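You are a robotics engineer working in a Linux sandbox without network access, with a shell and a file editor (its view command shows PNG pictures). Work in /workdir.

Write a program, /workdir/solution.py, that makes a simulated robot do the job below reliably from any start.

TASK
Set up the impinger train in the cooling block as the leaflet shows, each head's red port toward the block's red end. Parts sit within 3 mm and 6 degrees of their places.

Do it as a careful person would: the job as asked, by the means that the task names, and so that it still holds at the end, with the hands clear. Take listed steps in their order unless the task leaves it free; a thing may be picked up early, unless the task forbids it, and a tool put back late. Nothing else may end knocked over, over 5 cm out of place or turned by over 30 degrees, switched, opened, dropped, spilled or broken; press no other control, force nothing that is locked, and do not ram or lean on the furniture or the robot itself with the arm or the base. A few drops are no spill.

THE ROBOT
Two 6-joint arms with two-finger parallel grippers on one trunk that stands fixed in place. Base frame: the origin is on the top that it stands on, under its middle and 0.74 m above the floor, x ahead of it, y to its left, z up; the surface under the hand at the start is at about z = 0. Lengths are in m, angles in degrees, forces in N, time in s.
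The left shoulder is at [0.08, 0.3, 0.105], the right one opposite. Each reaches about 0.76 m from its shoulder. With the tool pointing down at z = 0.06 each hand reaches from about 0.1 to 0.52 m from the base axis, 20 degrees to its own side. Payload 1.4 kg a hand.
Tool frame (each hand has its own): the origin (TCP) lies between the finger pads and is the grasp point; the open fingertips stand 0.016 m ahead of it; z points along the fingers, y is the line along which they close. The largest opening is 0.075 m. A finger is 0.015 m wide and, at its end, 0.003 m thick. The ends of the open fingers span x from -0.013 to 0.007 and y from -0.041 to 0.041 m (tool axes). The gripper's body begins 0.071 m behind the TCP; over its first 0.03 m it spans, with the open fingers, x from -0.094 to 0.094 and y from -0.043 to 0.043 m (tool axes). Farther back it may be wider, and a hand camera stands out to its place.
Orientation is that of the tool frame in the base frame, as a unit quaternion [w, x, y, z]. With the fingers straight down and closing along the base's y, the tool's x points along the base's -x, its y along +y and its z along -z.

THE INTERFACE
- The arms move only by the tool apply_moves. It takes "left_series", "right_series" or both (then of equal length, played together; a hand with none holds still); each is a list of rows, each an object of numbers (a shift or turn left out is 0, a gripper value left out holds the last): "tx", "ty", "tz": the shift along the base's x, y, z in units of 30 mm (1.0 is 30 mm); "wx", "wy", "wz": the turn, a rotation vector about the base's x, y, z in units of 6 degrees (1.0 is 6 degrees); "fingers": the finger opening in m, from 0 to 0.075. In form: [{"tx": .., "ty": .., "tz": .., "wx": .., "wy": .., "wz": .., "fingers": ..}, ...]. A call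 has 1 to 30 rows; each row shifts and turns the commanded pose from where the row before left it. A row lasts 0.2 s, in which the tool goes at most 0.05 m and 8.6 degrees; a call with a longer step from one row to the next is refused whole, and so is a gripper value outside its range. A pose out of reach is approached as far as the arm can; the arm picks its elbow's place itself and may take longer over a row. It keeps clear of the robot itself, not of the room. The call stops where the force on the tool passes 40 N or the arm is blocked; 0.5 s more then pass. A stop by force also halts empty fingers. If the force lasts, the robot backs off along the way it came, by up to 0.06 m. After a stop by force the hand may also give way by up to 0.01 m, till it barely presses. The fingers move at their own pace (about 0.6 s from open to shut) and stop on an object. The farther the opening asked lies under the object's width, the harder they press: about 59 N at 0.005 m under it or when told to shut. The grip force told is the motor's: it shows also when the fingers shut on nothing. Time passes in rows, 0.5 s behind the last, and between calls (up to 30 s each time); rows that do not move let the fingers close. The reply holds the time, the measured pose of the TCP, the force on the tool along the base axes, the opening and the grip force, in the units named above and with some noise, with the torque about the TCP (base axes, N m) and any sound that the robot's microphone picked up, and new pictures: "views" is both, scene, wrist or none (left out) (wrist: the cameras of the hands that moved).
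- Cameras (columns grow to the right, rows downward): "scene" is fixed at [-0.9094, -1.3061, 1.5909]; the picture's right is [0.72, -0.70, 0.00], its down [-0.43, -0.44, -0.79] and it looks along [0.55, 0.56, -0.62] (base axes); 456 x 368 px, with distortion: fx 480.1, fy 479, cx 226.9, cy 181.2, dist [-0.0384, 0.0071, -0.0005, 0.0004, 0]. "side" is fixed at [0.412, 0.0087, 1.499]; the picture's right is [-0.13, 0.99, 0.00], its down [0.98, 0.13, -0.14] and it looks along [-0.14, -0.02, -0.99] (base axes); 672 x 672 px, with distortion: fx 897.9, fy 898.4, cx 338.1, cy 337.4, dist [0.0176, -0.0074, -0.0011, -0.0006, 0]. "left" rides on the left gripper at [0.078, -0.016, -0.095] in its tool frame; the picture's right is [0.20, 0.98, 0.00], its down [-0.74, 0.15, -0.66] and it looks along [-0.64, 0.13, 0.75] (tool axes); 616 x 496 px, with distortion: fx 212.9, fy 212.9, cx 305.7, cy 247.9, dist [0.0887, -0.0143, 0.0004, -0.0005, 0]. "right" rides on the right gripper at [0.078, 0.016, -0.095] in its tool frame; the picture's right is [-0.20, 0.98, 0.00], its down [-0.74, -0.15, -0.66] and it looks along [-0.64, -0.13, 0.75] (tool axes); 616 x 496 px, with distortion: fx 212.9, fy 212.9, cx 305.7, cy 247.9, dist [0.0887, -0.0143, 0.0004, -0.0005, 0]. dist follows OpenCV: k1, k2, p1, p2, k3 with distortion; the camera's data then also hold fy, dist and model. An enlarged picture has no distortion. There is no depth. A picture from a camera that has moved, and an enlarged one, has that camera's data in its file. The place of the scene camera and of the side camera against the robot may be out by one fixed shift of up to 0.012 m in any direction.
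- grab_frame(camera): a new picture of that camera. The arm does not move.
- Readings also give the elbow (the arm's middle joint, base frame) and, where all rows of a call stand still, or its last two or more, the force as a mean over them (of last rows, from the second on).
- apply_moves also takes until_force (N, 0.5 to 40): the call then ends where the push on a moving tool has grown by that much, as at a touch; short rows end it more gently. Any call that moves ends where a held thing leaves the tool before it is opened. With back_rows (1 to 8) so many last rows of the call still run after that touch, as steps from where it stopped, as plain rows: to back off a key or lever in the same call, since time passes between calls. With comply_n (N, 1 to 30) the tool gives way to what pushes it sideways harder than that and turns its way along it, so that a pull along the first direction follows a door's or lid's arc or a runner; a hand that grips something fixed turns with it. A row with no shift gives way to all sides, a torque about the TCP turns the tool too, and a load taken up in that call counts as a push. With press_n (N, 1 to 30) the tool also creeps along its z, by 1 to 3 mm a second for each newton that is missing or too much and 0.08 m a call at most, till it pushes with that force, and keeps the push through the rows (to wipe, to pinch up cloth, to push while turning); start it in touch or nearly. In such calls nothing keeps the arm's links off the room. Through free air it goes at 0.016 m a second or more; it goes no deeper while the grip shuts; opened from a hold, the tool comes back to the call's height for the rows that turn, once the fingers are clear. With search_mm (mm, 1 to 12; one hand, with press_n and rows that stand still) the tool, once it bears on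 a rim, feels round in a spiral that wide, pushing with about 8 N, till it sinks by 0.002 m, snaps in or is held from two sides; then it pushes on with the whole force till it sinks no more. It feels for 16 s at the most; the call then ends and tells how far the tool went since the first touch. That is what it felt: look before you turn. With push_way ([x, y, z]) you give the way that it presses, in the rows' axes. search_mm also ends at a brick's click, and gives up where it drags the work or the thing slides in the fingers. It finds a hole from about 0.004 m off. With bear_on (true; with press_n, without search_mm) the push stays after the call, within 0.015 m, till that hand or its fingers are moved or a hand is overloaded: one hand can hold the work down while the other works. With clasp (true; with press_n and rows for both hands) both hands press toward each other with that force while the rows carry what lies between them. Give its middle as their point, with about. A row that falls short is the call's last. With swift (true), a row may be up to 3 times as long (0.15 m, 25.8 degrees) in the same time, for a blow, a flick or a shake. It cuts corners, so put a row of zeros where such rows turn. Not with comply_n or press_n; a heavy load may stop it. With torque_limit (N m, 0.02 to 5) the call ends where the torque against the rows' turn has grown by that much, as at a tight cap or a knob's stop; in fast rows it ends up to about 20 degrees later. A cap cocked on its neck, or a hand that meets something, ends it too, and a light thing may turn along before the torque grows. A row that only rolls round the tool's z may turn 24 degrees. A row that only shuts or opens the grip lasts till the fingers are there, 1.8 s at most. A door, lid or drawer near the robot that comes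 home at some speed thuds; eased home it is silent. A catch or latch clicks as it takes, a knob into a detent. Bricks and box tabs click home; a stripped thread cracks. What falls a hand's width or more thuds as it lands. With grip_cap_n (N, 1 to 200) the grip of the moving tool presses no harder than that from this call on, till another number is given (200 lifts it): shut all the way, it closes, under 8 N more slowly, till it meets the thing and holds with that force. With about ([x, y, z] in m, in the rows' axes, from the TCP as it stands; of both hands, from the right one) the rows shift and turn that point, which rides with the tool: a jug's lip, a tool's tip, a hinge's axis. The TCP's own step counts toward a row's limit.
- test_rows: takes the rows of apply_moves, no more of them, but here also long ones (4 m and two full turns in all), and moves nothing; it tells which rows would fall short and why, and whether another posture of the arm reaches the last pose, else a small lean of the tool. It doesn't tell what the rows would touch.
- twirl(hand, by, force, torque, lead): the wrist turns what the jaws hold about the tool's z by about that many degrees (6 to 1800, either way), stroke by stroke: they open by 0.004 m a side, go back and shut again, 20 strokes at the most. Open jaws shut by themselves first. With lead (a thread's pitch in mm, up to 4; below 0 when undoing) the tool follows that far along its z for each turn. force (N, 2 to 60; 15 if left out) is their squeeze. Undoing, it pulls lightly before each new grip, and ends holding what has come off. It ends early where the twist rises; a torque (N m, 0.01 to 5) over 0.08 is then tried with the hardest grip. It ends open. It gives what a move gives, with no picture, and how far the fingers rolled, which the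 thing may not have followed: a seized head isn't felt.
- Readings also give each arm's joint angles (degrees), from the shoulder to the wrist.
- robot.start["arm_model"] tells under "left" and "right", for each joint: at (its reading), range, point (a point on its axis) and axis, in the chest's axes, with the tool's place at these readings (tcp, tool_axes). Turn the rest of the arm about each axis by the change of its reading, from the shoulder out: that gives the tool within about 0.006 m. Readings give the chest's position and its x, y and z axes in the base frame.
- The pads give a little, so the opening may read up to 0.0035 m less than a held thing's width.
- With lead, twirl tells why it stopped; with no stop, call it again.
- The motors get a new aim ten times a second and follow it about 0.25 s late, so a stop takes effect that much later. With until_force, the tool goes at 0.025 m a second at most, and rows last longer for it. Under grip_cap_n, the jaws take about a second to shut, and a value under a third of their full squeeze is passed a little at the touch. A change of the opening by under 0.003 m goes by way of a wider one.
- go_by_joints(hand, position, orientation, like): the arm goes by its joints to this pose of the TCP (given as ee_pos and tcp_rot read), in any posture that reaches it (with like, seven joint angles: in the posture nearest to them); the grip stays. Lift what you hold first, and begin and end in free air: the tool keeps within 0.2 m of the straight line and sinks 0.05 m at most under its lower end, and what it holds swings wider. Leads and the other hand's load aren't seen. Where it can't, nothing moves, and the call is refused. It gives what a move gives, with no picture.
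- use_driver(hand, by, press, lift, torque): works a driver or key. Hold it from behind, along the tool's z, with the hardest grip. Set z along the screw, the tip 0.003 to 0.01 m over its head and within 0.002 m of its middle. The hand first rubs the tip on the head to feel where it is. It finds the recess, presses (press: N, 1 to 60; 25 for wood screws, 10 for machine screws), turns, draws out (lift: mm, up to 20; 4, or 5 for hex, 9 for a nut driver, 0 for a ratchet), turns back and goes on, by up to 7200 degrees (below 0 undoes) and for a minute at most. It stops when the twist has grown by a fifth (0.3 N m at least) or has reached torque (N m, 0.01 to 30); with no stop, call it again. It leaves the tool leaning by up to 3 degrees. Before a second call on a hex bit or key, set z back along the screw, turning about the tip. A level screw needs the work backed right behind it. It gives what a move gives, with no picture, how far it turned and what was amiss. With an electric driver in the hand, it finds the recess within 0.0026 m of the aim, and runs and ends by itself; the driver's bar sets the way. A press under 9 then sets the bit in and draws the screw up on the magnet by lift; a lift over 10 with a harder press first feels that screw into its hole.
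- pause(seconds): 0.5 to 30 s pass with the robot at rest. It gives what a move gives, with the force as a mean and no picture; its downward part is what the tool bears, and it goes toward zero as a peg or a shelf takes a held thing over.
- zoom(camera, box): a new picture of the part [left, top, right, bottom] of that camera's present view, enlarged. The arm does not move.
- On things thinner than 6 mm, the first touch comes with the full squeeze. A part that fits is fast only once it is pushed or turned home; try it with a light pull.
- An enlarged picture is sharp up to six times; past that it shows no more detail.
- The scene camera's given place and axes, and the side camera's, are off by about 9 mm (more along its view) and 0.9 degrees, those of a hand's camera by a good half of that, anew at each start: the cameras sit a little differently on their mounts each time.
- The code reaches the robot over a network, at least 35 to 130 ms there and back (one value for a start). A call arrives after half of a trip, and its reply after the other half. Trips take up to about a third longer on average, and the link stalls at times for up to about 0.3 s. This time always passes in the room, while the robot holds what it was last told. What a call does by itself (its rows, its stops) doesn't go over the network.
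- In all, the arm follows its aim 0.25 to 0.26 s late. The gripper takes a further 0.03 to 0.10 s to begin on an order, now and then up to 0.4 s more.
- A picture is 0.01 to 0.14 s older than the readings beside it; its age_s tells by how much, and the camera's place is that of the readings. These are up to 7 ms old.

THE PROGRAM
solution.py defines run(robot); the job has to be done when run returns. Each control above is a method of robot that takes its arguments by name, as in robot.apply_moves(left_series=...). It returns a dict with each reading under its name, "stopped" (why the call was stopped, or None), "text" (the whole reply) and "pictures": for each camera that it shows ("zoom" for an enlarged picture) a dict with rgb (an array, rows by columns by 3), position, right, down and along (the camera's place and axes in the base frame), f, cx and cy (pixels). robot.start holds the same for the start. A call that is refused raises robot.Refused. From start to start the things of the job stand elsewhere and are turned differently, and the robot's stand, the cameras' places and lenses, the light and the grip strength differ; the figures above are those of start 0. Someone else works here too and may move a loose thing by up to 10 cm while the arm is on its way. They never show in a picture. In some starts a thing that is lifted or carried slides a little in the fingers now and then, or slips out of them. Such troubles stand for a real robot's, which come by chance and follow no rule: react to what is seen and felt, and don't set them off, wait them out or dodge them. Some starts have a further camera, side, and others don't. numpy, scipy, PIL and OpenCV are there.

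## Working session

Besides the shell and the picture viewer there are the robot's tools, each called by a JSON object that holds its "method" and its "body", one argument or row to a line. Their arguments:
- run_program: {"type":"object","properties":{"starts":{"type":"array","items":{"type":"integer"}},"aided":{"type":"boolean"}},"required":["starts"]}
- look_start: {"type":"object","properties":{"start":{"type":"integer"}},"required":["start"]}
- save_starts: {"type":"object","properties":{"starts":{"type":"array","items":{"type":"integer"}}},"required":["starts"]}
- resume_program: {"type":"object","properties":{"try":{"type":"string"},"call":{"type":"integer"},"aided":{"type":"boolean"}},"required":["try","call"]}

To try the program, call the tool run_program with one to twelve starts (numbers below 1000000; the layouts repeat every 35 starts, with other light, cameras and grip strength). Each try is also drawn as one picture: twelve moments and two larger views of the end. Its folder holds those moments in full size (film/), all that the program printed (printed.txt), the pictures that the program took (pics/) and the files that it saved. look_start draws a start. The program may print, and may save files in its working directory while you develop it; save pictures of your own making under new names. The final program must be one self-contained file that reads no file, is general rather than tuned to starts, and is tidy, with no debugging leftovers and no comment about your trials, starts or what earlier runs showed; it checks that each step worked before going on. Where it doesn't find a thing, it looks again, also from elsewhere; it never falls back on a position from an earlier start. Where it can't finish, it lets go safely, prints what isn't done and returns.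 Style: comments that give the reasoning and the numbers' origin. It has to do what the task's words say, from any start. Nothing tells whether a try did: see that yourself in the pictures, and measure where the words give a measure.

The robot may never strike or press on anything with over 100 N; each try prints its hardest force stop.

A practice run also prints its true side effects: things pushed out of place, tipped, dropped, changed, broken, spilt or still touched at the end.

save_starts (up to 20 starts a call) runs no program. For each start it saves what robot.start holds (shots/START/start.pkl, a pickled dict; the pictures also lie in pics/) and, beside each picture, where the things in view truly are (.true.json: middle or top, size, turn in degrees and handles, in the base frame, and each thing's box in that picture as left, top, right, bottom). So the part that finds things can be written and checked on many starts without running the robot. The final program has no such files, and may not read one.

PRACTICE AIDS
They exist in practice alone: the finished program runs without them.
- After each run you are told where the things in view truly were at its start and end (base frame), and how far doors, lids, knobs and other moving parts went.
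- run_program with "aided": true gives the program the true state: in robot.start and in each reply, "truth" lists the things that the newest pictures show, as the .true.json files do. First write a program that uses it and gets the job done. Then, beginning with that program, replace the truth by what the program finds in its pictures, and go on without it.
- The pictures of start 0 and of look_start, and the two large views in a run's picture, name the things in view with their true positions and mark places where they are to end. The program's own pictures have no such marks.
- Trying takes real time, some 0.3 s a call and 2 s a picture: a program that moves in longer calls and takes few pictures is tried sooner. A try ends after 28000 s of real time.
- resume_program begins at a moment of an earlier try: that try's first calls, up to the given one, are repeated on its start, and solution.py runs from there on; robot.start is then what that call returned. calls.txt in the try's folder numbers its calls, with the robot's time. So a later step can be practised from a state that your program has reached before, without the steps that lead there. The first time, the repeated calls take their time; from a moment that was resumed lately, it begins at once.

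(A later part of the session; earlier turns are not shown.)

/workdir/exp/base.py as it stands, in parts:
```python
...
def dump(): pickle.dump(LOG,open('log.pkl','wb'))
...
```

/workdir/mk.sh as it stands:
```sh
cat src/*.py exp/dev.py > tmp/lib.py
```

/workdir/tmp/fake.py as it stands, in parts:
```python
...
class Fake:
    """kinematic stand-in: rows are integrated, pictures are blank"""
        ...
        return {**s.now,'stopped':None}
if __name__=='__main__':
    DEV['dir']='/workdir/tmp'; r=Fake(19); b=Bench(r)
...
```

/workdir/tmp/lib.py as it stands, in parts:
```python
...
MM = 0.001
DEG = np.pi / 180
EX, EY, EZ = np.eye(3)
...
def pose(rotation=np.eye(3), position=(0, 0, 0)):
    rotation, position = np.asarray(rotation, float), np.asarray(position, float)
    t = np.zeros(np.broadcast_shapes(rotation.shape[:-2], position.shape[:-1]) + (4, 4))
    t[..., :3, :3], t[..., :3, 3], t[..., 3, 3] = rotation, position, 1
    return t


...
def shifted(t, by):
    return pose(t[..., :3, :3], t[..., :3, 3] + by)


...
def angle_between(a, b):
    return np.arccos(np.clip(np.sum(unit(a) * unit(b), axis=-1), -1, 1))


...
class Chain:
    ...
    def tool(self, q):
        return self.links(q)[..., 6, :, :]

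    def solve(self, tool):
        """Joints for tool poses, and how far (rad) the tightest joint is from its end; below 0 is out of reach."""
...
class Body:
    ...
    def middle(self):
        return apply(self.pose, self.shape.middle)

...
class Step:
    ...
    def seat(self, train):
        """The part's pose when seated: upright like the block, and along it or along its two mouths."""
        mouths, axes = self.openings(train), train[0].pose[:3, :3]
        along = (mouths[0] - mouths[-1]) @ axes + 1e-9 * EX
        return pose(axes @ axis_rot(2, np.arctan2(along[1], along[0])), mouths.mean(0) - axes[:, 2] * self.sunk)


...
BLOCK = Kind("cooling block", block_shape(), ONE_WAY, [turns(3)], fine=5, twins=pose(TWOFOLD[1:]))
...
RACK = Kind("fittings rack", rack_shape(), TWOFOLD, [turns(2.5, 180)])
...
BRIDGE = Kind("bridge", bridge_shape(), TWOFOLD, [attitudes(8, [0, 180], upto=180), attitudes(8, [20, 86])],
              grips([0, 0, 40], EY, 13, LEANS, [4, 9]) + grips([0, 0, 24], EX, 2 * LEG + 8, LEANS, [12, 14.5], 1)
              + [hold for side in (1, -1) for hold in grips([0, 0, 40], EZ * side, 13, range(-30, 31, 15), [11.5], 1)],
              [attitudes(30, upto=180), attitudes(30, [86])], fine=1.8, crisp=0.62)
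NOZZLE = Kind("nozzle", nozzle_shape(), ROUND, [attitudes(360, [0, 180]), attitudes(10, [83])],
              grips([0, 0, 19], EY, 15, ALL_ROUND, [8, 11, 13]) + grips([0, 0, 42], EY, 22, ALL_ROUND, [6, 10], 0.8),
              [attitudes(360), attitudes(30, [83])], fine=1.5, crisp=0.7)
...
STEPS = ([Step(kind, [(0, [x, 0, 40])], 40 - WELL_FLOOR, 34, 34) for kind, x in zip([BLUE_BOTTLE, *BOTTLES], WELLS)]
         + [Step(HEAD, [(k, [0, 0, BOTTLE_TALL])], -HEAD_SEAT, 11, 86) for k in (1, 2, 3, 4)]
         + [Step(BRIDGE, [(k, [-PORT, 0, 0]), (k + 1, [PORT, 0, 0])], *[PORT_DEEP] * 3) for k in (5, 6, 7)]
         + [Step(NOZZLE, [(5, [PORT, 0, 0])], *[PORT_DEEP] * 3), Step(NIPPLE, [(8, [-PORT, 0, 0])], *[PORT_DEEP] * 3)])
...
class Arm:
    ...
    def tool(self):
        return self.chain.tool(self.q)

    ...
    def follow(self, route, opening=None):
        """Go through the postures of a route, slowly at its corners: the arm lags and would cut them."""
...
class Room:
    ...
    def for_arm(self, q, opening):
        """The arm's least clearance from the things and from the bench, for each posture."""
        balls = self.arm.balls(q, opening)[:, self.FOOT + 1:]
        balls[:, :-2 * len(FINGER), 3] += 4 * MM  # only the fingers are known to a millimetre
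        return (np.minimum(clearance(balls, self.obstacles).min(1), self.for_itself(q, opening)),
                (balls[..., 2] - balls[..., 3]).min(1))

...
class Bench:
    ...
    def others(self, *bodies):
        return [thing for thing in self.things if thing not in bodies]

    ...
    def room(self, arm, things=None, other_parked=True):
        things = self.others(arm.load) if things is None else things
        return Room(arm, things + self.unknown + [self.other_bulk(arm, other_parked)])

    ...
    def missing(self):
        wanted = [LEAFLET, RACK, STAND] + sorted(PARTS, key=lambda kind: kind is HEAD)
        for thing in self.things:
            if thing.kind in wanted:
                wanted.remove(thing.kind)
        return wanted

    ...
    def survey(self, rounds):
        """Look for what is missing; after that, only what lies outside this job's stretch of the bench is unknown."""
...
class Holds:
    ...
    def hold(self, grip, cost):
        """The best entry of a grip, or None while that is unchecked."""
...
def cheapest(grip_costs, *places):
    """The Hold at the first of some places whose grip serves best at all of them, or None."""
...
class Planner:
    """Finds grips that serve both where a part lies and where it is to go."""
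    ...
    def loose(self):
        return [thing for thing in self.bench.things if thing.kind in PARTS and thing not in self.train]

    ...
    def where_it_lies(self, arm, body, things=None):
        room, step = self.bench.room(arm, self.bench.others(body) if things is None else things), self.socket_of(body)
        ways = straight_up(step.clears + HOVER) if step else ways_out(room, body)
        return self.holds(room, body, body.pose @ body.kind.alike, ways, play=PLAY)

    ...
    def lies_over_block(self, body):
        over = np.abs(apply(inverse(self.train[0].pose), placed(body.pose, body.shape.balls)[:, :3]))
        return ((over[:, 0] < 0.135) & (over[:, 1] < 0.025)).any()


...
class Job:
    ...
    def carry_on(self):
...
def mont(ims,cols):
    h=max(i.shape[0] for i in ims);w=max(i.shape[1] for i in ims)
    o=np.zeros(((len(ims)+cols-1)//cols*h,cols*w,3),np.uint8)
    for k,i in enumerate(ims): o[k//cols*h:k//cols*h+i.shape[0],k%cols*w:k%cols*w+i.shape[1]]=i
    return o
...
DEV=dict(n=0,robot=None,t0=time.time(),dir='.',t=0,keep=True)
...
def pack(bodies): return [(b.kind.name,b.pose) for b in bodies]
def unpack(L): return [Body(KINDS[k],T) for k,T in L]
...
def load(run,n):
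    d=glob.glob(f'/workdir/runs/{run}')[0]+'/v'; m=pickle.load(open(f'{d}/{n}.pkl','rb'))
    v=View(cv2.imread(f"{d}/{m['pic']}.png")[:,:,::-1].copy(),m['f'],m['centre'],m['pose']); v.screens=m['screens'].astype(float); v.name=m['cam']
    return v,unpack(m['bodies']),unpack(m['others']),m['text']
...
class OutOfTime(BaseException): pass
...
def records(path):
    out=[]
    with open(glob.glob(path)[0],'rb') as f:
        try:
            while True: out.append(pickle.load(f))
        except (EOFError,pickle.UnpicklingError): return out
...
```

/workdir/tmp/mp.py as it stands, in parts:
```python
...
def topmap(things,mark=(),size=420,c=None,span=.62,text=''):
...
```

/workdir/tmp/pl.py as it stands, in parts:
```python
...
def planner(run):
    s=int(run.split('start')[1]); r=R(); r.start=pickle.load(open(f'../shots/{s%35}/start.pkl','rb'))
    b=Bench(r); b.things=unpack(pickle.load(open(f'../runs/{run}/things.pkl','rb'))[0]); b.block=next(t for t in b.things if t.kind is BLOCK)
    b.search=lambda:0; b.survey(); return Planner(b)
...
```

```bash
cd /workdir && sh mk.sh && cd tmp && cat > t33.py <<'E'
# offline dry run of the executive: kinematic robot, perfect perception
from fake import *
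class Fake2(Fake):
    def apply_moves(s,**kw):
        r=Fake.apply_moves(s,**kw)
        for side,w in s.stop.items(): r[side+'_width']=s.now[side+'_width']=max(w,r[side+'_width'])
        DEV['last']=r; s.rows+=max(len(v) for v in kw.values() if isinstance(v,list)); return r
class Dry(Job):
    def look_again(s,*a): pass
    def find_load(s,*a): pass
    def check(s,*a): return True
    def measure(s,arm,part,step):
        if not arm.load: part.pose=pose(part.pose[:3,:3],step.seat(s.train)[:3,3])
    def close_on(s,body,hold,tool): hold.arm.robot.stop[hold.arm.side]=hold.width-.001; Job.close_on(s,body,hold,tool)
    def let_go(s,arm,o): arm.robot.stop.pop(arm.side,0); Job.let_go(s,arm,o)
    def take(s,body,h):
        a=h.arm; c=s.bench.room(a,s.bench.others(body)).for_arm(a.chain.solve(h.tool[None])[0],h.opening)[0][0]
        s.log.append('%s%s%d(%.1f%s)'%({'b':'U' if body.kind is BRIDGE else 'B','y':'B','o':'B','h':'H','n':'Z' if body.kind is NOZZLE else 'N'}[body.kind.name[0]],a.side[0],round(h.width/MM),h.cost,' c%.0f'%(c/MM) if c<.005 else ''))
        Job.take(s,body,h)
    def put_down(s,h): Job.put_down(s,h); s.log.append('v')
    def insert(s,h,step): Job.insert(s,h,step); s.log.append('#%d%s'%(len(s.train)-1,'(%.1f)'%h.cost if h.cost>2 else ''))
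    def turn(s,head,h): Job.turn(s,head,h); s.log.append('T')
    def go_on(s):
        if time.time()-s.t0>300: raise OutOfTime()
        try: Job.go_on(s)
        except Trouble as t: s.log.append('['+str(t)[:40]+']'); raise
def setup(run):
    s=int(run.split('start')[1]); r=Fake2(s%35); r.stop={}; r.rows=0; DEV['dir']='/tmp/dry%d'%os.getpid(); os.makedirs(DEV['dir'],exist_ok=True)
    j=Dry(r); b=j.bench; j.log=[]
    b.things=unpack(records(f'../runs/{run}/states.pkl')[0]['things'] if os.path.exists(f'../runs/{run}/states.pkl') else pickle.load(open(f'../runs/{run}/things.pkl','rb'))[0])
    b.block=next(t for t in b.things if t.kind is BLOCK)
    for t in b.things:
        if t.kind is RACK and t.middle[0]<.1: t.pose=shifted(b.block.pose,[-.13,0,0])
        if t.kind in BOTTLES and t.pose[2,3]>.03: t.pose[2,3]=0
    b.search=lambda *a:0; b.inspect=lambda *a:True; j.planner=Planner(b); j.train=j.planner.train
    for a in b.arms: a.follow([a.parked],.075)
    b.survey(1); j.unfound=len(b.missing()); j.t0=time.time(); return j
def dry(run):
    j=setup(run)
    try: j.carry_on()
    except (Trouble,OutOfTime): pass
    print(run,'OK' if j.finished else 'FAIL','%.0fs'%(time.time()-j.t0),' '.join(j.log),flush=True); return j
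if __name__=='__main__':
    for run in sys.argv[1:]: dry(run)
E
time OPENBLAS_NUM_THREADS=1 python3 t33.py 016_start9
```

```text
016_start9 OK 36s Ur13(3.0) v Br32(0.0) #1 Br32(0.0) #2 Br32(0.0) #3 Br32(0.3) #4 Hr42(3.8 c4) v Hl42(2.7) #5(2.5) T Hr6(4.4) v Hl42(2.8) #6(2.6) T Hr6(4.7) v Hr42(3.1) #7(2.9) T Hr6(7.0) v Hr42(3.5 c5) #8 T Ur13(0.9) #9 Ur57(2.8) #10 Ur57(2.8) #11 Zr22(1.4) #12 Nr8(1.4) #13
real	0m37.719s
user	0m36.941s
sys	0m0.411s
```

```bash
cd /workdir/tmp && cat > dry.sh <<'E'
export OPENBLAS_NUM_THREADS=1
ALL="016_start0 017_start1 016_start2 016_start3 015_start4 017_start5 016_start6 016_start7 017_start8 017_start9 016_start10 016_start11 017_start12 016_start13 017_start14 017_start15 017_start16 017_start17 017_start18 020_start19 020_start20 020_start21 020_start22 020_start23 020_start24 020_start25 015_start26 020_start27 020_start28 020_start29 015_start30 010_start31 020_start32 020_start33"
if [ $# -gt 0 ]; then L=""; for n in "$@"; do L="$L $(echo $ALL | tr ' ' '\n' | grep "start$n\$")"; done; else L=$ALL; fi
echo $L | tr ' ' '\n' | xargs -P2 -n1 python3 t33.py > a.txt 2>&1
cat a.txt | sed 's/B.32([0-9.]*) #[1-4] //g; s/\(\[[^]]*\]\)\( \1\)*/\1/g; s/^0.._start//'
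E
bash dry.sh
```

```text
Still running in the background as job /tmp/bash_jobs.1000/72de5b087e69 (pid 7629).
```

```bash
cat /tmp/bash_jobs.1000/72de5b087e69/stdout
```

```text
0 FAIL 21s Ul13(2.1) v Ur13(0.9) v Br32(0.2) [there is no free way for the right arm] Hr42(2.6) v Hl42(2.4) #5 T Hr42(3.4) #6 T T Hr6(4.8) v Hl42(3.1) #7 T T [there is no way to take a head]
1 OK 38s Hr42(3.2) #5(3.0) T Hr42(3.0) v Hl42(2.8) #6(2.6) T Hr6(5.0) v Hr42(1.9) #7 Hr42(5.2 c3) v Hr42(3.2) #8(3.0) T Ur13(0.9) #9 Ur57(2.8) #10 Ur57(4.7 c3) #11 Zr15(4.5) v Zl22(2.6) #12 Nr8(2.0) #13
2 OK 28s Ur13(1.4) v Hr42(2.4) v Hl42(2.2) #5 T Hr6(4.3) v Hl42(3.1) #6 T T Hr42(3.7) v Hr42(2.9) #7(2.8) T Hr6(4.2) v Hr42(2.5) #8 T Ur13(0.5) #9 Ur13(0.7) #10 Ul13(1.4) v Ur13(1.2) #11 Zl22(1.4) #12 Nr8(2.7 c4) #13
3 FAIL 24s Hr42(2.6) v Hl42(2.4) #5 T Hr6(4.5) v Hr42(3.2) #6(2.8) T Hr6(5.0) v Hr42(3.0) #7(2.6) T [there is no way to take a head]
4 FAIL 41s Hl6(4.2) v Hl42(2.6) #5 T Hl42(3.6) v Hl42(3.2) #6(3.0) T Hr6(4.8) v Hl42(3.0) #7 T Hl6(5.0) [there is no free way for the left arm] v Hl42(2.9) #8 T T Ul57(2.6) #9 Ul13(1.3) #10 Ul13(0.8) #11 [there is no way to take a nozzle]
5 OK 33s Hr6(5.7 c3) v Hr42(2.9) #5 T T Hr42(3.1) v Hr42(2.9) #6(2.8) T Hr42(4.2 c5) #7(2.9) T Hr6(5.0) v Hr42(3.4) #8(2.2) T Ur13(0.9) #9 Ur57(2.8) #10 Ur13(3.2) v Ur57(2.8) #11 Zr22(1.9) #12 Nr8(1.4) #13
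6 OK 35s Ur13(1.4) v Hr42(2.5) v Hl42(2.2) #5 T Hr42(3.1) v Hl42(2.7) #6(2.5) T Hr6(4.2) v Hr42(2.9) #7(2.8) T Hl6(4.5) v Hr42(3.2) #8(3.0) T Ur13(0.5) #9 Ur13(0.9) #10 Ur57(7.9 c1) v Ur13(1.2) #11 Zr22(1.4) #12 Nr8(1.9) [there is no free way for the right arm] #13
7 FAIL 32s Hr32(5.9) v Hr42(3.7) v Hr42(5.3) v Hr42(1.9) #5 Hr42(3.1) #6(2.9) T Hr42(3.3) #7(3.0) T Hr42(3.7) #8(3.5) T Ur57(2.6) #9 Ur57(4.4) #10 [no bridge is to be found]
8 OK 31s Hl42(3.6) v Hr42(2.4) #5 Hr42(3.6) v Hr42(3.1) #6 T T Hl6(4.3) v Hl42(3.1) #7 T T Hr6(4.8) v Hr42(3.5) #8(3.2) T Ul13(0.6) #9 Ul13(0.8) #10 Ur13(1.1) #11 Zl22(1.4) #12 Nl8(2.2) #13
9 OK 34s Ur13(3.0) v Hr6(4.4) v Hr42(2.9) #5 T T Hr42(4.7 c2) v Hr42(2.9) #6(2.8) T Hr6(5.1) v Hr42(3.1) #7(2.9) T Hr6(7.3) v Hr42(3.6) #8(3.4) T Ur13(0.9) #9 Ur57(2.8) #10 Ur57(2.8) #11 Zr22(1.4) #12 Nr8(1.4) #13
11 FAIL 33s Ul13(0.9) v Hr6(4.2) v Hl42(2.2) #5 T Hr6(4.9) v Hl42(2.7) #6(2.5) T Hr6(7.4) v Hl42(4.5) #7(3.5) T T Hr32(8.4) v Hl42(4.1) #8(3.5) T Ur13(0.4) #9 Ur13(0.5) #10 Zl22(2.5) v [there is no way to take a bridge]
10 OK 38s Hr42(2.6) v Hl42(2.2) #5 T Hr6(4.1) v Hl42(2.7) #6(2.5) T Hr6(4.3) v Hr42(3.0) #7(2.8) T Hr6(4.8) v Hr42(3.2) #8(3.0) T Ur13(0.5) #9 Ur13(0.7) #10 Ur13(1.2) #11 Zl22(1.4) #12 Nr8(1.9) #13
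12 OK 35s Hr42(2.8) v Hl42(2.4) #5 T Hr6(4.2) v Hl42(3.1) #6(2.5) T Hr6(5.0) v Hl42(3.3) #7(3.1) T Hr6(5.4 c5) v Hr42(3.2) #8(3.0) T Ur13(0.8) #9 Ul13(0.9) #10 Ur13(2.4) v Ur13(1.2) #11 Zl22(1.4) #12 Nr8(1.4) #13
13 OK 39s Hr6(5.9) v Hr42(3.2) #5(3.0) T Hr42(3.4) v Hr42(2.9) #6(2.8) T Hr6(4.4) v Hr42(3.1) #7(2.9) T Hr6(5.1) v Hr42(2.9) #8 T Ur13(0.9) #9 Ur57(2.8) #10 Ur57(2.8) #11 Zr22(3.4) #12 Nr8(3.0 c3) #13
14 FAIL 28s Br32(0.0) v Br32(0.0) v Br32(0.0) v Br32(0.0) v Br32(0.0) v Br32(0.0) v Br32(0.0) v Br32(0.0) v Br32(0.0) v Br32(0.0) v Br32(0.0) v Br32(0.0) v Br32(0.0) v Br32(0.0) v Br32(0.0) v Br32(0.0) v Br32(0.0) v Br32(0.0) v Br32(0.0) v Br32(0.0) v Br32(0.0) v Br32(0.0) v Br32(0.0) v Br32(0.0) v Br32(0.0) v Br32(0.0) v Br32(0.0) v Br32(0.0) v Br32(0.0) v Br32(0.0) v Br32(0.0) v Br32(0.0) v Br32(0.0) v Br32(0.0) v Br32(0.0) v Br32(0.0) v Br32(0.0) v Br32(0.0) v Br32(0.0) v Br32(0.0) v Br32(0.0) v Br32(0.0) v Br32(0.0) v Br32(0.0) v Br32(0.0) v Br32(0.0) v Br32(0.0) v Br32(0.0) v Br32(0.0) v Br32(0.0) v Br32(0.0) v Br32(0.0) v Br32(0.0) v Br32(0.0) v Br32(0.0) v Br32(0.0) v Br32(0.0) v Br32(0.0) v Br32(0.0) v Br32(0.0) v Br32(0.0) v Br32(0.0) v Br32(0.0) v Br32(0.0) v Br32(0.0) v Br32(0.0) v Br32(0.0) v Br32(0.0) v Br32(0.0) v Br32(0.0) v Br32(0.0) v Br32(0.0) v Br32(0.0) v Br32(0.0) v Br32(0.0) v Br32(0.0) v Br32(0.0) v Br32(0.0) v Br32(0.0) v Br32(0.0) v Br32(0.0) v Br32(0.0) v Br32(0.0) v Br32(0.0) v Br32(0.0) v Br32(0.0) v Br32(0.0) v Br32(0.0) v Br32(0.0) v Br32(0.0) v Br32(0.0) v Br32(0.0) v Br32(0.0) v Br32(0.0) v Br32(0.0) v Br32(0.0) v Br32(0.0) v
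15 OK 38s Zr15(4.3) v Hr42(4.2 c4) #5(2.8) T Hr6(4.1) v Hr42(2.9) [there is no free way for the right arm] Hl42(3.1) v Hl42(2.8) #6(2.6) T Hr6(4.9) v Hr42(3.0) #7(2.8) T Hr6(8.8 c2) v Hr42(3.5) #8(3.3) T Ur13(1.7) #9 Ur13(2.4) #10 Ur57(3.0) #11 Zl22(2.7) #12 Nr8(1.4) #13
16 OK 28s Hr42(3.7) #5(3.0) T Hr42(3.6 c5) v Hr42(2.9) #6(2.8) T Hl6(3.9) v Hl42(2.3) #7(2.2) T Hr6(5.2) v Hr42(3.2) #8(3.0) T Ur13(0.6) #9 Ur13(1.0) #10 Ur57(3.7) #11 Zr22(1.4) #12 Nr8(1.4) #13
17 OK 29s Ul13(0.9) v Hl6(5.7 c4) v Hl42(2.5) #5 T Hr42(3.7) #6(3.0) T Hl42(3.4) v Hl42(3.2) #7(2.1) T T Hr6(4.9) v Hl42(3.2) #8(2.1) T T Ul13(1.0) #9 Ul13(0.6) #10 Ur13(0.9) #11 Zl22(1.6) #12 Nr8(1.9) #13
18 OK 35s Hl6(6.3) v Zr22(6.0) v Hr42(3.6) #5(3.0) T Hr21(4.2) #6(2.4) T Hr6(4.8) v Hr42(2.9) #7(2.8) T Hr6(5.4) v Hr42(3.4) #8(3.0) T Ur13(0.6) #9 Ur13(2.9 c3) #10 Ur13(5.3 c2) v Ur57(2.8) #11 Zl22(2.6) #12 Nr8(1.4) #13
19 FAIL 23s Hr6(5.5 c2) v Hr42(1.6) #5 Hr6(5.0) v Hr42(2.9) #6(2.8) T Hr6(6.1 c3) v Hl42(3.3) #7(3.1) T [there is no way to take a head]
21 OK 32s Ul13(0.8) v Hr21(3.5) #5(2.4) T Hr42(3.5) v Hr42(3.1) #6 T T Hr42(3.2) v Hl42(3.1) #7 T T Hr6(5.4) v Hr42(2.4) #8 T Ul13(0.7) #9 Ur13(0.6) #10 Ul13(0.7) v Ur13(0.6) #11 Zl22(1.5) #12 Nr8(2.1) #13
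20 FAIL 41s Hr6(3.6) v Hl42(2.4) #5 T Hr6(4.0) v Nl16(5.4 c5) v Hl42(1.6) #6 Hr6(4.4) v Hr42(3.2) #7(3.0) T Hl6(4.7) v Hl42(3.3) #8(3.1) T Ur13(0.6) #9 Ul13(2.8 c3) [there is no free way for the left arm] #10(2.9) [there is no way to take a bridge]
22 FAIL 42s Bl32(0.2) v Br32(0.1) v Br32(0.1) v Br32(0.1) v Br32(0.1) v Br32(0.1) v Br32(0.1) v Br32(0.1) v Br32(0.1) v Br32(0.1) v Br32(0.1) v Br32(0.1) v Br32(0.1) v Br32(0.1) v Br32(0.1) v Br32(0.1) v Br32(0.1) v Br32(0.1) v Br32(0.1) v Br32(0.1) v Br32(0.1) v Br32(0.1) v Br32(0.1) v Br32(0.1) v Br32(0.1) v Br32(0.1) v Br32(0.1) v Br32(0.1) v Br32(0.1) v Br32(0.1) v Br32(0.1) v Br32(0.1) v Br32(0.1) v Br32(0.1) v Br32(0.1) v Br32(0.1) v Br32(0.1) v Br32(0.1) v Br32(0.1) v Br32(0.1) v Br32(0.1) v Br32(0.1) v Br32(0.1) v Br32(0.1) v Br32(0.1) v Br32(0.1) v Br32(0.1) v Br32(0.1) v Br32(0.1) v Br32(0.1) v Br32(0.1) v Br32(0.1) v Br32(0.1) v Br32(0.1) v Br32(0.1) v Br32(0.1) v Br32(0.1) v Br32(0.1) v Br32(0.1) v Br32(0.1) v Br32(0.1) v Br32(0.1) v Br32(0.1) v Br32(0.1) v Br32(0.1) v Br32(0.1) v Br32(0.1) v Br32(0.1) v Br32(0.1) v Br32(0.1) v Br32(0.1) v Br32(0.1) v Br32(0.1) v Br32(0.1) v Br32(0.1) v Br32(0.1) v Br32(0.1) v Br32(0.1) v Br32(0.1) v Br32(0.1) v Br32(0.1) v Br32(0.1) v Br32(0.1) v Br32(0.1) v Br32(0.1) v Br32(0.1) v Br32(0.1) v Br32(0.1) v Br32(0.1) v Br32(0.1) v Br32(0.1) v Br32(0.1) v Br32(0.1) v Br32(0.1) v Br32(0.1) v Br32(0.1) v Br32(0.1) v Br32(0.1) v Br32(0.1) v Br32(0.1) v
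23 OK 47s Ur13(3.8 c1) v Hr6(5.7 c5) v Hr42(2.6) #5 Hr42(3.7) [there is no free way for the right arm] Hr42(3.8) v Hr42(3.2) #6(3.0) T Hr42(5.2) #7(3.2) T Hl6(4.6) v Hl42(3.4) #8(3.1) T Ur13(0.5) #9 Ur13(2.3 c2) #10 Ul13(1.4) v Ur13(1.3) #11 Zr22(1.4) #12 Nr8(1.4) #13
24 OK 30s Hr42(2.7) v Hl42(2.5) #5 T Hl21(4.2) #6(2.9) T Hr6(4.8) v Hr42(3.0) #7 T T Hr6(5.8) v Hl42(3.2) #8(2.0) T T Ul13(1.0) #9 Ur13(0.9) #10 Ur13(1.6) v Ul13(0.6) #11 Zl22(1.6) #12 Nl8(1.4) #13
25 OK 27s Ul13(1.5) v Hl6(3.8) v Hl42(2.4) #5 T Hr42(3.7) v Hr42(3.1) #6(2.0) T T Hr6(5.3) v Hl42(3.1) #7 T T Hr42(4.9) v Hr42(2.7) #8 T Ul13(0.8) #9 Ur13(0.6) #10 Ur13(0.6) #11 Zl22(1.4) #12 Nr8(1.4) #13
26 FAIL 38s Hr6(5.7 c4) v Hr42(2.8) #5 T Hr42(3.6) v Hr42(3.1) #6(2.9) T Hr6(4.4) v Hr42(3.2) #7(3.0) T Hr42(3.8) v Hr42(3.4) #8(3.2) T Ur57(2.6) #9 Ur57(3.0) #10 [there is no way to take a bridge]
28 OK 26s Hr42(3.5) v Hl6(5.0 c5) v Hl42(1.8) #5 Hr42(3.1) #6 T T Hl6(4.1) v Hl42(2.0) #7 Hr6(4.8) v Hr42(2.4) #8 T Ul13(0.6) #9 Ur13(0.7) #10 Ur13(1.4) v Ur13(0.6) #11 Zl22(1.5) #12 Nr8(1.9) #13
29 FAIL 24s Ul13(0.7) v Hl6(4.2) v Hl42(2.5) #5 T Hr6(5.8) v Hl42(3.1) v Hl42(2.8) #6(2.7) T Hr6(15.1) v Hl42(3.3) #7(2.2) T T Zr22(2.8) v [there is no way to take a head]
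27 OK 91s Hl6(5.8 c4) v Ul57(8.3 c3) v Hl36(3.2) #5 T Hr42(3.2) v Hl42(3.0) #6 T Hr6(4.3) v Hr42(3.0) #7 T T Hl25(7.7 c1) v Hl42(3.2) #8(2.1) T T Ul13(1.1) #9 Ul13(3.9) #10 Ul13(4.8) [there is no free way for the left arm] Ul13(7.3) [there is no free way for the left arm] Ul13(9.8) [there is no free way for the left arm] Ul57(10.1 c1) [there is no free way for the left arm] Ul13(12.3) [there is no free way for the left arm] Ul57(12.6 c1) [there is no free way for the left arm] Ul13(14.8) [there is no free way for the left arm] Ul57(15.1 c1) [there is no free way for the left arm] Ul13(17.3) [there is no free way for the left arm] Ul57(17.6 c1) [there is no free way for the left arm] Ul13(19.8) [there is no free way for the left arm] Ul57(20.1 c1) v Ul13(3.6) #11 Zl22(1.6) [there is no free way for the left arm] Zl22(2.5) #12 Nl8(1.4) #13
30 OK 39s Hr42(3.0) v Hr42(2.9) #5 T T Hr42(3.6) v Hl42(2.8) #6(2.6) T Hr6(4.4) v Hr42(3.1) #7(2.9) T Hr6(4.6) v Hr42(3.2) #8(2.1) T Ur13(0.9) #9 Ur57(3.1) #10 Ur13(3.2) v Ur57(2.8) #11 Zl22(3.4) #12 Nr8(1.4) #13
31 OK 41s Ul13(7.9) v Zl22(3.3 c4) v Hr6(3.4) v Hl42(1.7) #5 T Hr42(4.4) v Hr42(3.0) #6(2.8) T Hl6(6.2) v Hl42(3.3) #7(3.1) T Hr6(6.6) v Hr21(4.1) #8(2.9) T Ul13(0.4) #9 Ul13(0.4) #10 Ul13(3.8) #11 Zr22(1.4) #12 Nr8(1.4) #13
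32 OK 47s Hr6(6.0 c3) v Hr42(2.9) #5 T T Hr6(4.5) v Hl42(2.8) #6(2.6) T Hr6(5.0) v Hr42(3.1) #7(2.9) T Hr6(5.8) [there is no free way for the right arm] v Hr42(4.1) #8(3.4) T Ul13(1.0) #9 Ur13(3.5) v Ur13(2.6) #10 Ur57(6.2) v Ur57(2.8) #11 Zr22(1.4) #12 Nr8(1.4) #13
33 OK 42s Hr42(3.3) #5(3.0) T Hl6(4.9) v Hl42(2.7) #6(2.6) T Hr6(5.3) v Hr42(3.4) #7(3.2) T Hr6(3.9) v Hr42(2.6) #8 T Ul13(0.9) #9 Ur13(1.6) #10 Ur57(3.0) #11 Zr22(1.4) #12 Nl16(4.6) v Nr8(2.2) #13
```

```bash
cd /workdir/tmp && cat t34.py t35.py; cat ../src/30_things.py | sed -n 1,214p
```

```text
from t33 import *; from mp import *
import io,contextlib
ims=[]; out={}
for run in sys.argv[1:]:
    with contextlib.redirect_stdout(io.StringIO()): j=dry(run)
    st=STEPS[len(j.train)-1]; stuck=[x for x in j.planner.loose() if x.kind is st.kind]
    ims.append(topmap(j.bench.things,stuck,text=run))
    for x in stuck:
        o=''
        for a in j.bench.arms:
            for nm,th in (('now',None),('notrain',j.bench.others(x,*j.train[1:])),('fixed',j.bench.others(*j.planner.loose(),*j.train[1:]))):
                h=cheapest(x.kind.grip_costs,j.planner.where_it_lies(a,x,th)); o+=' %s:%s=%s'%(a.side[0],nm,h and '%.1f/%d'%(h.cost,h.width/MM))
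        print(run,x.middle,'tilt %.0f'%(angle_between(x.pose[:3,2],EZ)/DEG),'xz %.2f'%x.pose[2,0],o)
cv2.imwrite('o.png',mont(ims,3))
from t33 import *; from mp import *
import io,contextlib,collections
print(len(HEAD.grips),collections.Counter(np.round(HEAD.widths/MM)))
print(collections.Counter((round(apply(g,EZ*.009)[2]/MM),gname(HEAD,k)) for k,g in enumerate(HEAD.grips) if HEAD.widths[k]<.01))
for run in sys.argv[1:]:
    with contextlib.redirect_stdout(io.StringIO()): j=dry(run)
    st=STEPS[len(j.train)-1]; x=[x for x in j.planner.loose() if x.kind is st.kind][-1]
    H=j.planner.where_it_lies(j.bench.arms[1],x); print(run,H.ways[:,-1],np.isfinite(H.cost).sum())
    T=H.tools[0]; c=Holds.hindrance(H.room,T,H.widths+.01); print(np.isfinite(c).sum())
    q,reach=H.room.arm.chain.solve(T); th,be=H.room.for_arm(q,H.widths+.01); sc=np.where(reach>3*DEG,np.minimum(th,be),-1)
    for g in np.argsort(-sc)[:4]: print('  ',gname(HEAD,g),why(H.room,T[g],H.widths[g]+.01),why(H.room,H.room.arm.chain.backed(T[g]),H.widths[g]+.01)[1:])


# ---------------------------------------------------------------------------
# The kit. Sizes (mm) are measured from enlarged pictures of its parts.
# ---------------------------------------------------------------------------

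WELLS = (105, 35, -35, -105)  # along the block, from its red end
WELL_FLOOR, BOTTLE_TALL = 6, 105
HEAD_SEAT = 21  # from a head's top face to the underside of its flange
PORT, PORT_DEEP = 10.5, 12  # a port's distance from the head's axis, and its depth
LEG = 35 - PORT  # a bridge reaches from one head's port to the next one's


def block_shape():
    """Origin under its middle, x toward the red end."""
    shape = Shape(3).box([0, 0, 20], [300, 60, 40], ANY).box([0, 0, 3], [344, 24, 6])
    for x in WELLS:
        shape.ring([x, 0, 40], 17.8, ANY)
    shape.dabs([[140, 0, 40]], RED).dabs([[-140, 0, 40]], BLUE)
    return shape.stripe([140, 0, 40], [0, 26, 0], [-6, 0, 0], RED).stripe([-140, 0, 40], [0, 26, 0], [-6, 0, 0], BLUE)


def stand_shape():
    shape = Shape(4).box([0, 0, 3], [240, 72, 6], SLATE).box([0, 0, 94], [240, 46, 4], SLATE)
    for x in (-118, 118):
        shape.box([x, 0, 49], [4, 46, 86], SLATE)
    for x in (-87, -29, 29, 87):
        shape.ring([x, 0, 96], 13, SLATE, inside=False)
    return shape.dabs([[x, y, 96] for y in (0, -16, 16) for x in (58, -58, 0, 110, -110)], SLATE)


def rack_shape():
    """The dark bar with holes for the small fittings."""
    shape = Shape(4).box([0, 0, 10], [330, 44, 20], DARK)
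    return shape.dabs([[x, y, 20] for y in (-12, 12) for x in (75, -75, 0, 155, -155)], DARK)


def leaflet_shape():
    """An A3 board that leans back by 28 degrees on its prop. Origin in the middle of its foot."""
    lean = axis_rot(1, 28 * DEG)
    shape = Shape(6).box(lean @ [2, 0, 148.5] + [0, 0, 3], [4, 420, 297], WHITE, lean)
    shape.box([125, 0, 45], [136, 340, 90]).box([40, 0, 18], [36, 340, 36])
    return shape.dabs([lean @ [0, y, z] for z in (30, 150, 280) for y in (100, -100, 195, -195)], WHITE)


def bottle_shape(colour):
    """Origin in the middle of its bottom."""
    shape = Shape(2).turned(0, 42, 15.8, 16, ANY, "low").turned(42, 94, 16.1, 16.1, ANY)
    shape.turned(94, BOTTLE_TALL, 16, 16, ANY, "high").ring(EZ * (BOTTLE_TALL - 0.25), 12.9, ANY)
    shape.ring(EZ * 42, 16.1, colour, None, inside=False).ring(EZ * 94, 16.1, colour, None)
    return shape.dabs([EZ * z for z in (68, 56, 80, 48, 87)], colour, skin=16.2)


def head_shape():
    """Origin in the middle of its top face, x toward the red port."""
    shape = Shape().box([0, 0, -8.5], [42, 21, 17], PALE).turned(-HEAD_SEAT, -17, 18, 18, PALE, "low high")
    shape.turned(-28.3, -HEAD_SEAT, 12.6, 12.6, PALE).turned(-32, -28.3, 10.5, 12.6, PALE, "low")
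    shape.turned(-98.5, -32, 2.9, 2.9, PALE).turned(-107, -98.5, 1.1, 2.9, PALE, "low")
    shape.dabs([EZ * z for z in (-70, -24, -95, -45, -82, -57)], WHITE).dabs([EY * 8, -EY * 8], WHITE, EZ)
    for x, colour in ((PORT, PINK), (-PORT, SKY)):
        shape.ring([x, 0, 0], 9.5, colour).ring([x, 0, 0], 5.85, colour, inside=False)
        shape.dabs([[x + 7.7 * np.cos(a), 7.7 * np.sin(a), 0] for a in np.arange(6) * np.pi / 3], colour, EZ)
        for side in (1, -1):
            shape.stripe([x, side * 10.5, -12.6], [-side * 8, 0, 0], [0, 0, 0.5], colour)
    return shape


def bridge_shape():
    """Origin between the ends of its legs."""
    shape = Shape(1).box([0, 0, 40], [24, 13, 13], GREEN, rounded=1)
    bend = np.linspace(0, np.pi / 2, 5)
    for side in (1, -1):
        run = [[side * LEG, 0, 1.5]] + [[side * (LEG - 11 + 11 * np.cos(a)), 0, 29 + 11 * np.sin(a)] for a in bend]
        shape.cone([side * LEG, 0, 0], run[0], 3, 4, ANY).ring([side * LEG, 0, 0], 3, ANY, -EZ, 0.67)
        for a, b in zip(run, run[1:]):
            shape.cone(a, b, 4, 4, ANY)
    return shape.dabs([[x, 0, 40] for x in (0, -8, 8)], GREEN)


def spigot(colour):
    return Shape(1).turned(0, 1.6, 2.8, 4, colour, "low").turned(1.6, PORT_DEEP, 4, 4, colour)


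def nozzle_shape():
    shape = spigot(RED).turned(PORT_DEEP, 29, 7.5, 7.5, RED, "low").turned(29, 42.5, 7.5, 11, RED, "high")
    return shape.dabs([EZ * z for z in (24, 33, 15, 7)], RED)


def nipple_shape():
    shape = spigot(SKY).turned(PORT_DEEP, 25, 8, 8, SKY, "low high")
    shape.turned(25, 37, 3.9, 3.9, SKY).turned(37, 42, 3.9, 2.85, SKY, "high")
    return shape.dabs([EZ * z for z in (19, 27, 13, 7, 35)], BLUE)


def turns(step, upto=360):
    return axis_rot(2, np.arange(0, upto, step) * DEG)


def attitudes(step, tilts=(0,), rolls=(0,), upto=360):
    """Rotations: rolled about the own axis, tipped over by a tilt, and turned on the bench in steps (degrees)."""
    return np.concatenate([turns(step, upto) @ axis_rot(0, tilt * DEG) @ axis_rot(2, roll * DEG)
                           for tilt in tilts for roll in rolls])


def finger_back(z):
    """A finger is a wedge: its front is straight at x = 6.5 mm, and this is its back."""
    return np.interp(z, [-52, -46, -36, -20, 0, 16], [-94, -70, -53, -37, -19, -5.5])


FINGER_FACE = np.array([[x, 0, z] for z in np.arange(17.5, -50, -2) for x in np.arange(8, finger_back(z) - 3, -2)]) * MM


def grips(centre, closing, width, leans, depths, cost=0.0):
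    """Grips that close along one line of a part: (tool pose in the part's frame, width, cost) each.

    The tool leans round that line; at lean 0 it points down the part. A depth
    is how far (mm) ahead of the TCP, toward the fingertips, the line lies.
    """
    closing = unit(closing)
    ahead = -EZ if abs(closing[2]) < 0.5 else EY
    upright = np.c_[np.cross(closing, ahead), closing, ahead]
    return [(pose(upright @ axis_rot(1, -lean * DEG), np.multiply(centre, MM)) @ pose(position=-EZ * depth * MM),
             width * MM, cost + (depth / 10) ** 2) for lean in leans for depth in depths]


class Kind:
    """One sort of thing: its shape, the turns that leave it the same, how it may rest and how it may be held."""

    def __init__(self, name, shape, alike, rests, holds=(), steady=(), fine=6, crisp=0.65, twins=(), patch_widths=(1, 1)):
        self.name, self.shape, self.alike = name, shape.done(), pose(alike)
        self.rests, self.steady = self.on_bench(rests), self.on_bench(steady)
        holds = [hold for hold in holds if self.pads_bear(*hold[:2])]
        self.grips, self.widths, self.grip_costs = (np.array([hold[k] for hold in holds]) for k in range(3))
        if holds:  # a camera that looks along a held part cannot tell how it leans
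            self.grip_costs += 1.5 * ramp(norm(unit(self.grips[:, :3] @ [0.078, 0, -0.095, 1] - self.shape.middle)[:, :2]), 0.45, 0.15)
        self.fine = fine * MM  # the step in which pictures are searched for it
        self.crisp = crisp  # the share of its edges that a picture usually shows
        self.colour, self.patch_widths = int(self.shape.paint[0, 7]), patch_widths
        self.twins = [pose(), *twins]  # poses that are easily taken for each other

    def pads_bear(self, tool, width):
        """Whether nothing wider than the place of the grip comes between the fingers, or within 1.5 mm of that."""
        aside = EY * (width / 2 + 0.6 * MM)
        return self.shape.distance(apply(tool, np.r_[FINGER_FACE + aside, FINGER_FACE - aside])).min() > 0

    def on_bench(self, groups):
        rotations = np.concatenate([np.zeros((0, 3, 3)), *groups])
        return pose(rotations, -(rotations @ self.shape.corners.T)[:, 2].min(1)[:, None] * EZ)


class Step:
    """One step of the leaflet. The train is the block followed by the parts that are set up so far."""

    def __init__(self, kind, mouths, sunk, enters, clears):
        self.kind = kind
        self.mouths = [(k, np.multiply(place, MM)) for k, place in mouths]  # which member of the train, and where on it
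        self.sunk = sunk * MM  # how far the seated part's origin is under the mouth
        self.enters, self.clears = enters * MM, clears * MM  # heights over the seat where the close fit begins, and where it is out

    def hosts(self, train):
        return [train[k] for k, _ in self.mouths]

    def openings(self, train):
        return np.array([apply(train[k].pose, place) for k, place in self.mouths])

    def seat(self, train):
        """The part's pose when seated: upright like the block, and along it or along its two mouths."""
        mouths, axes = self.openings(train), train[0].pose[:3, :3]
        along = (mouths[0] - mouths[-1]) @ axes + 1e-9 * EX
        return pose(axes @ axis_rot(2, np.arctan2(along[1], along[0])), mouths.mean(0) - axes[:, 2] * self.sunk)


def end_for_end(middle):
    return pose(axis_rot(0, np.pi), EZ * 2 * middle * MM)


ROUND, TWOFOLD, ONE_WAY = turns(15), turns(180), turns(360)
LEANS, ALL_ROUND = range(-90, 91, 15), range(-180, 180, 15)

BLOCK = Kind("cooling block", block_shape(), ONE_WAY, [turns(3)], fine=5, twins=pose(TWOFOLD[1:]))
STAND = Kind("head stand", stand_shape(), TWOFOLD, [turns(3, 180)])
RACK = Kind("fittings rack", rack_shape(), TWOFOLD, [turns(2.5, 180)])
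LEAFLET = Kind("leaflet", leaflet_shape(), ONE_WAY, [axis_rot(2, np.arange(-45, 46, 3) * DEG)], fine=10)
BLUE_BOTTLE, YELLOW_BOTTLE, ORANGE_BOTTLE = BOTTLES = [
    Kind(name + " bottle", bottle_shape(colour), ROUND, [attitudes(360), attitudes(8, [90])],
         grips([0, 0, 90], EY, 32, LEANS, [2, 7]), [attitudes(360)], fine=2, crisp=0.75, twins=[end_for_end(67.5)])
    for name, colour in (("blue", BLUE), ("yellow", YELLOW), ("orange", ORANGE))]
# A head lies on its flange, alone or with its tip or its top edge down, or it leans on something.
HEAD = Kind("head", head_shape(), ONE_WAY,
            [attitudes(8, [77, 90, 104, 117, 132], [-30, 0, 30, 90]), attitudes(15, [180], upto=180)],
            [hold for side in (1, -1) for hold in grips([0, 0, -8.5], EX * side, 42, ALL_ROUND, [4, 9])
             + grips([0, 0, -6], EY * side, 21, LEANS, [9], 0.3) + grips([0, 0, -19], EY * side, 36, ALL_ROUND, [8], 0.8)
             + grips([0, 0, -16], EZ * side, 32, ALL_ROUND, [20.5], -0.5)]
            + [hold for turn in ROUND for hold in grips([0, 0, -29.5], turn[0], 25.2, [90, 105, 120, -90, -105, -120], [10], 1.5)]
            + [hold for turn in ROUND for z, depth in ((-43, 9), (-54, 10), (-66, 10), (-79, 11), (-92, 12))
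               for hold in grips([0, 0, z], turn[0], 6, [*range(-150, -29, 15), *range(30, 151, 15)], [depth], -z / 60 - 0.3)],
            [attitudes(30, [90], [0, 180])], fine=2.5, crisp=0.83, twins=pose(turns(30)[1:]), patch_widths=(10 * MM, 45 * MM))
BRIDGE = Kind("bridge", bridge_shape(), TWOFOLD, [attitudes(8, [0, 180], upto=180), attitudes(8, [20, 86])],
              grips([0, 0, 40], EY, 13, LEANS, [4, 9]) + grips([0, 0, 24], EX, 2 * LEG + 8, LEANS, [12, 14.5], 1)
              + [hold for side in (1, -1) for hold in grips([0, 0, 40], EZ * side, 13, range(-30, 31, 15), [11.5], 1)],
              [attitudes(30, upto=180), attitudes(30, [86])], fine=1.8, crisp=0.62)
NOZZLE = Kind("nozzle", nozzle_shape(), ROUND, [attitudes(360, [0, 180]), attitudes(10, [83])],
              grips([0, 0, 19], EY, 15, ALL_ROUND, [8, 11, 13]) + grips([0, 0, 42], EY, 22, ALL_ROUND, [6, 10], 0.8),
              [attitudes(360), attitudes(30, [83])], fine=1.5, crisp=0.7)
NIPPLE = Kind("nipple", nipple_shape(), ROUND, [attitudes(360), attitudes(10, [90])],
              grips([0, 0, 18.5], EY, 16, ALL_ROUND, [7, 10, 13]) + grips([0, 0, 35.5], EY, 7.8, LEANS, [12], -0.3),
              [attitudes(360), attitudes(30, [90])], fine=1.5,
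              twins=[end_for_end(18.5)])
# The leaflet's steps in their order: bottles from the red end, heads, bridges, inlet and outlet.
STEPS = ([Step(kind, [(0, [x, 0, 40])], 40 - WELL_FLOOR, 34, 34) for kind, x in zip([BLUE_BOTTLE, *BOTTLES], WELLS)]
         + [Step(HEAD, [(k, [0, 0, BOTTLE_TALL])], -HEAD_SEAT, 11, 86) for k in (1, 2, 3, 4)]
         + [Step(BRIDGE, [(k, [-PORT, 0, 0]), (k + 1, [PORT, 0, 0])], *[PORT_DEEP] * 3) for k in (5, 6, 7)]
         + [Step(NOZZLE, [(5, [PORT, 0, 0])], *[PORT_DEEP] * 3), Step(NIPPLE, [(8, [-PORT, 0, 0])], *[PORT_DEEP] * 3)])
PARTS = [step.kind for step in STEPS]
```

```bash
cd /workdir/tmp && cat mp.py | head -30; sed -i 's/^def dry(run):/def dry(run,quiet=False):/' t33.py && python3 - <<'E'
import re
s=open('t33.py').read()
s=s.replace("if time.time()-s.t0>300: raise OutOfTime()","if time.time()-s.t0>300 or len(s.log)>75: raise OutOfTime()")
s=s.replace("    print(run,'OK'","    pickle.dump((pack(j.bench.things),[j.bench.things.index(t) for t in j.train]),open('stuck_%s.pkl'%run.split('start')[1],'wb'))\n    print(run,'OK'")
s=s.replace("if __name__","""RUNS={int(r.split('start')[1]):r for r in open('dry.sh').read().split('"')[1].split()}
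def stuck(n):
    j=setup(RUNS[n]); th,tr=pickle.load(open('stuck_%d.pkl'%n,'rb')); b=j.bench; b.things=unpack(th); j.train[:]=[b.things[k] for k in tr]; b.block=j.train[0]; return j
if __name__""")
open('t33.py','w').write(s)
E
bash dry.sh 0 3 19 29 4 11 20 26 14 22 27 | cut -c1-60
cat > t34.py <<'E'
from t33 import *; from mp import *
ims=[]
for n in map(int,sys.argv[1:]):
    j=stuck(n)
    st=STEPS[len(j.train)-1]; S=[x for x in j.planner.loose() if x.kind is st.kind]
    if len(j.train)<5: S=[x for x in j.planner.loose() if j.planner.lies_over_block(x)]
    ims.append(topmap(j.bench.things,S,text=str(n)))
    for x in S:
        o=''
        for a in j.bench.arms:
            for nm,th in (('now',None),('notrain',j.bench.others(x,*j.train[1:])),('fixed',j.bench.others(*j.planner.loose(),*j.train[1:]))):
                h=cheapest(x.kind.grip_costs,j.planner.where_it_lies(a,x,th)); o+=' %s:%s=%s'%(a.side[0],nm,h and '%.1f/%d'%(h.cost,h.width/MM))
        print(n,x.kind.name,x.middle/MM,'tilt %.0f'%(angle_between(x.pose[:3,2],EZ)/DEG),'xz %.2f'%x.pose[2,0],o)
cv2.imwrite('o.png',mont(ims,4))
E
python3 t34.py 0 3 19 29 4 11 20 26 14 22
```

```text
from pl import *
COL={'head':(255,255,255),'bridge':(0,200,0),'nozzle':(0,0,255),'nipple':(255,80,0),'head stand':(150,120,100),'fittings rack':(60,60,60),'cooling block':(190,190,190),'leaflet':(220,220,160)}
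def topmap(things,mark=(),size=420,c=None,span=.62,text=''):
    blk=next(t for t in things if t.kind is BLOCK); c=np.array([.33,blk.middle[1]-.12]) if c is None else c
    im=np.full((size,size,3),(70,110,140),np.uint8); k=size/span
    P=lambda p:np.int32(np.c_[(c[1]-p[:,1])*k+size/2,(c[0]-p[:,0])*k+size/2])
    for t in sorted(things,key=lambda t:t.kind in PARTS):
        pts=t.corners; n=len(t.shape.boxes)*8; groups=list(pts[:n].reshape(-1,8,3))+list(pts[n:].reshape(-1,24,3))
        for g in groups:
            h=cv2.convexHull(P(g)); cv2.fillConvexPoly(im,h,(255,0,255) if t in mark else COL.get(t.kind.name,(0,170,220) if t.kind in BOTTLES else (30,30,30))); cv2.polylines(im,[h],True,(0,0,0))
    cv2.putText(im,text,(3,14),0,.5,(0,255,255)); return im
0 FAIL 20s Ul13(2.1) v Ur13(0.9) v Br32(0.2) [there is no fr
3 FAIL 22s Hr42(2.6) v Hl42(2.4) #5 T Hr6(4.5) v Hr42(3.2) #
19 FAIL 22s Hr6(5.5 c2) v Hr42(1.6) #5 Hr6(5.0) v Hr42(2.9) 
29 FAIL 22s Ul13(0.7) v Hl6(4.2) v Hl42(2.5) #5 T Hr6(5.8) v
11 FAIL 31s Ul13(0.9) v Hr6(4.2) v Hl42(2.2) #5 T Hr6(4.9) v
4 FAIL 36s Hl6(4.2) v Hl42(2.6) #5 T Hl42(3.6) v Hl42(3.2) #
26 FAIL 38s Hr6(5.7 c4) v Hr42(2.8) #5 T Hr42(3.6) v Hr42(3.
20 FAIL 41s Hr6(3.6) v Hl42(2.4) #5 T Hr6(4.0) v Nl16(5.4 c5
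14 FAIL 15s Br32(0.0) v Br32(0.0) v Br32(0.0) v Br32(0.0) v 
22 FAIL 21s Bl32(0.2) v Br32(0.1) v Br32(0.1) v Br32(0.1) v 
27 OK 111s Hl6(5.8 c4) v Ul57(8.3 c3) v Hl36(3.2) #5 T Hr42(
0 head [ 589.47 -341.25   12.18] tilt 90 xz 0.00  l:now=None l:notrain=None l:fixed=None r:now=None r:notrain=None r:fixed=None
3 head [ 597.01 -383.65   16.65] tilt 90 xz 0.00  l:now=None l:notrain=None l:fixed=None r:now=None r:notrain=None r:fixed=None
19 head [ 542.23 -509.93   24.68] tilt 90 xz -0.00  l:now=None l:notrain=None l:fixed=None r:now=None r:notrain=None r:fixed=None
29 head [ 509.63 -168.13    7.28] tilt 88 xz 0.00  l:now=None l:notrain=None l:fixed=None r:now=None r:notrain=None r:fixed=None
4 nozzle [133.66 278.88  20.54] tilt 0 xz -0.00  l:now=None l:notrain=None l:fixed=None r:now=None r:notrain=None r:fixed=None
11 bridge [  64.46 -147.74   23.75] tilt 0 xz 0.01  l:now=None l:notrain=None l:fixed=None r:now=None r:notrain=None r:fixed=None
20 bridge [336.86  53.06  23.8 ] tilt 0 xz -0.00  l:now=None l:notrain=None l:fixed=None r:now=None r:notrain=None r:fixed=None
26 bridge [ 137.82 -338.9    20.55] tilt 0 xz 0.00  l:now=None l:notrain=None l:fixed=None r:now=None r:notrain=None r:fixed=None
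14 bridge [ 399.91 -236.52   26.48] tilt 0 xz 0.00  l:now=None l:notrain=None l:fixed=None r:now=None r:notrain=None r:fixed=None
22 bridge [400.12 -33.06  28.72] tilt 2 xz 0.02  l:now=None l:notrain=None l:fixed=None r:now=None r:notrain=None r:fixed=None
```

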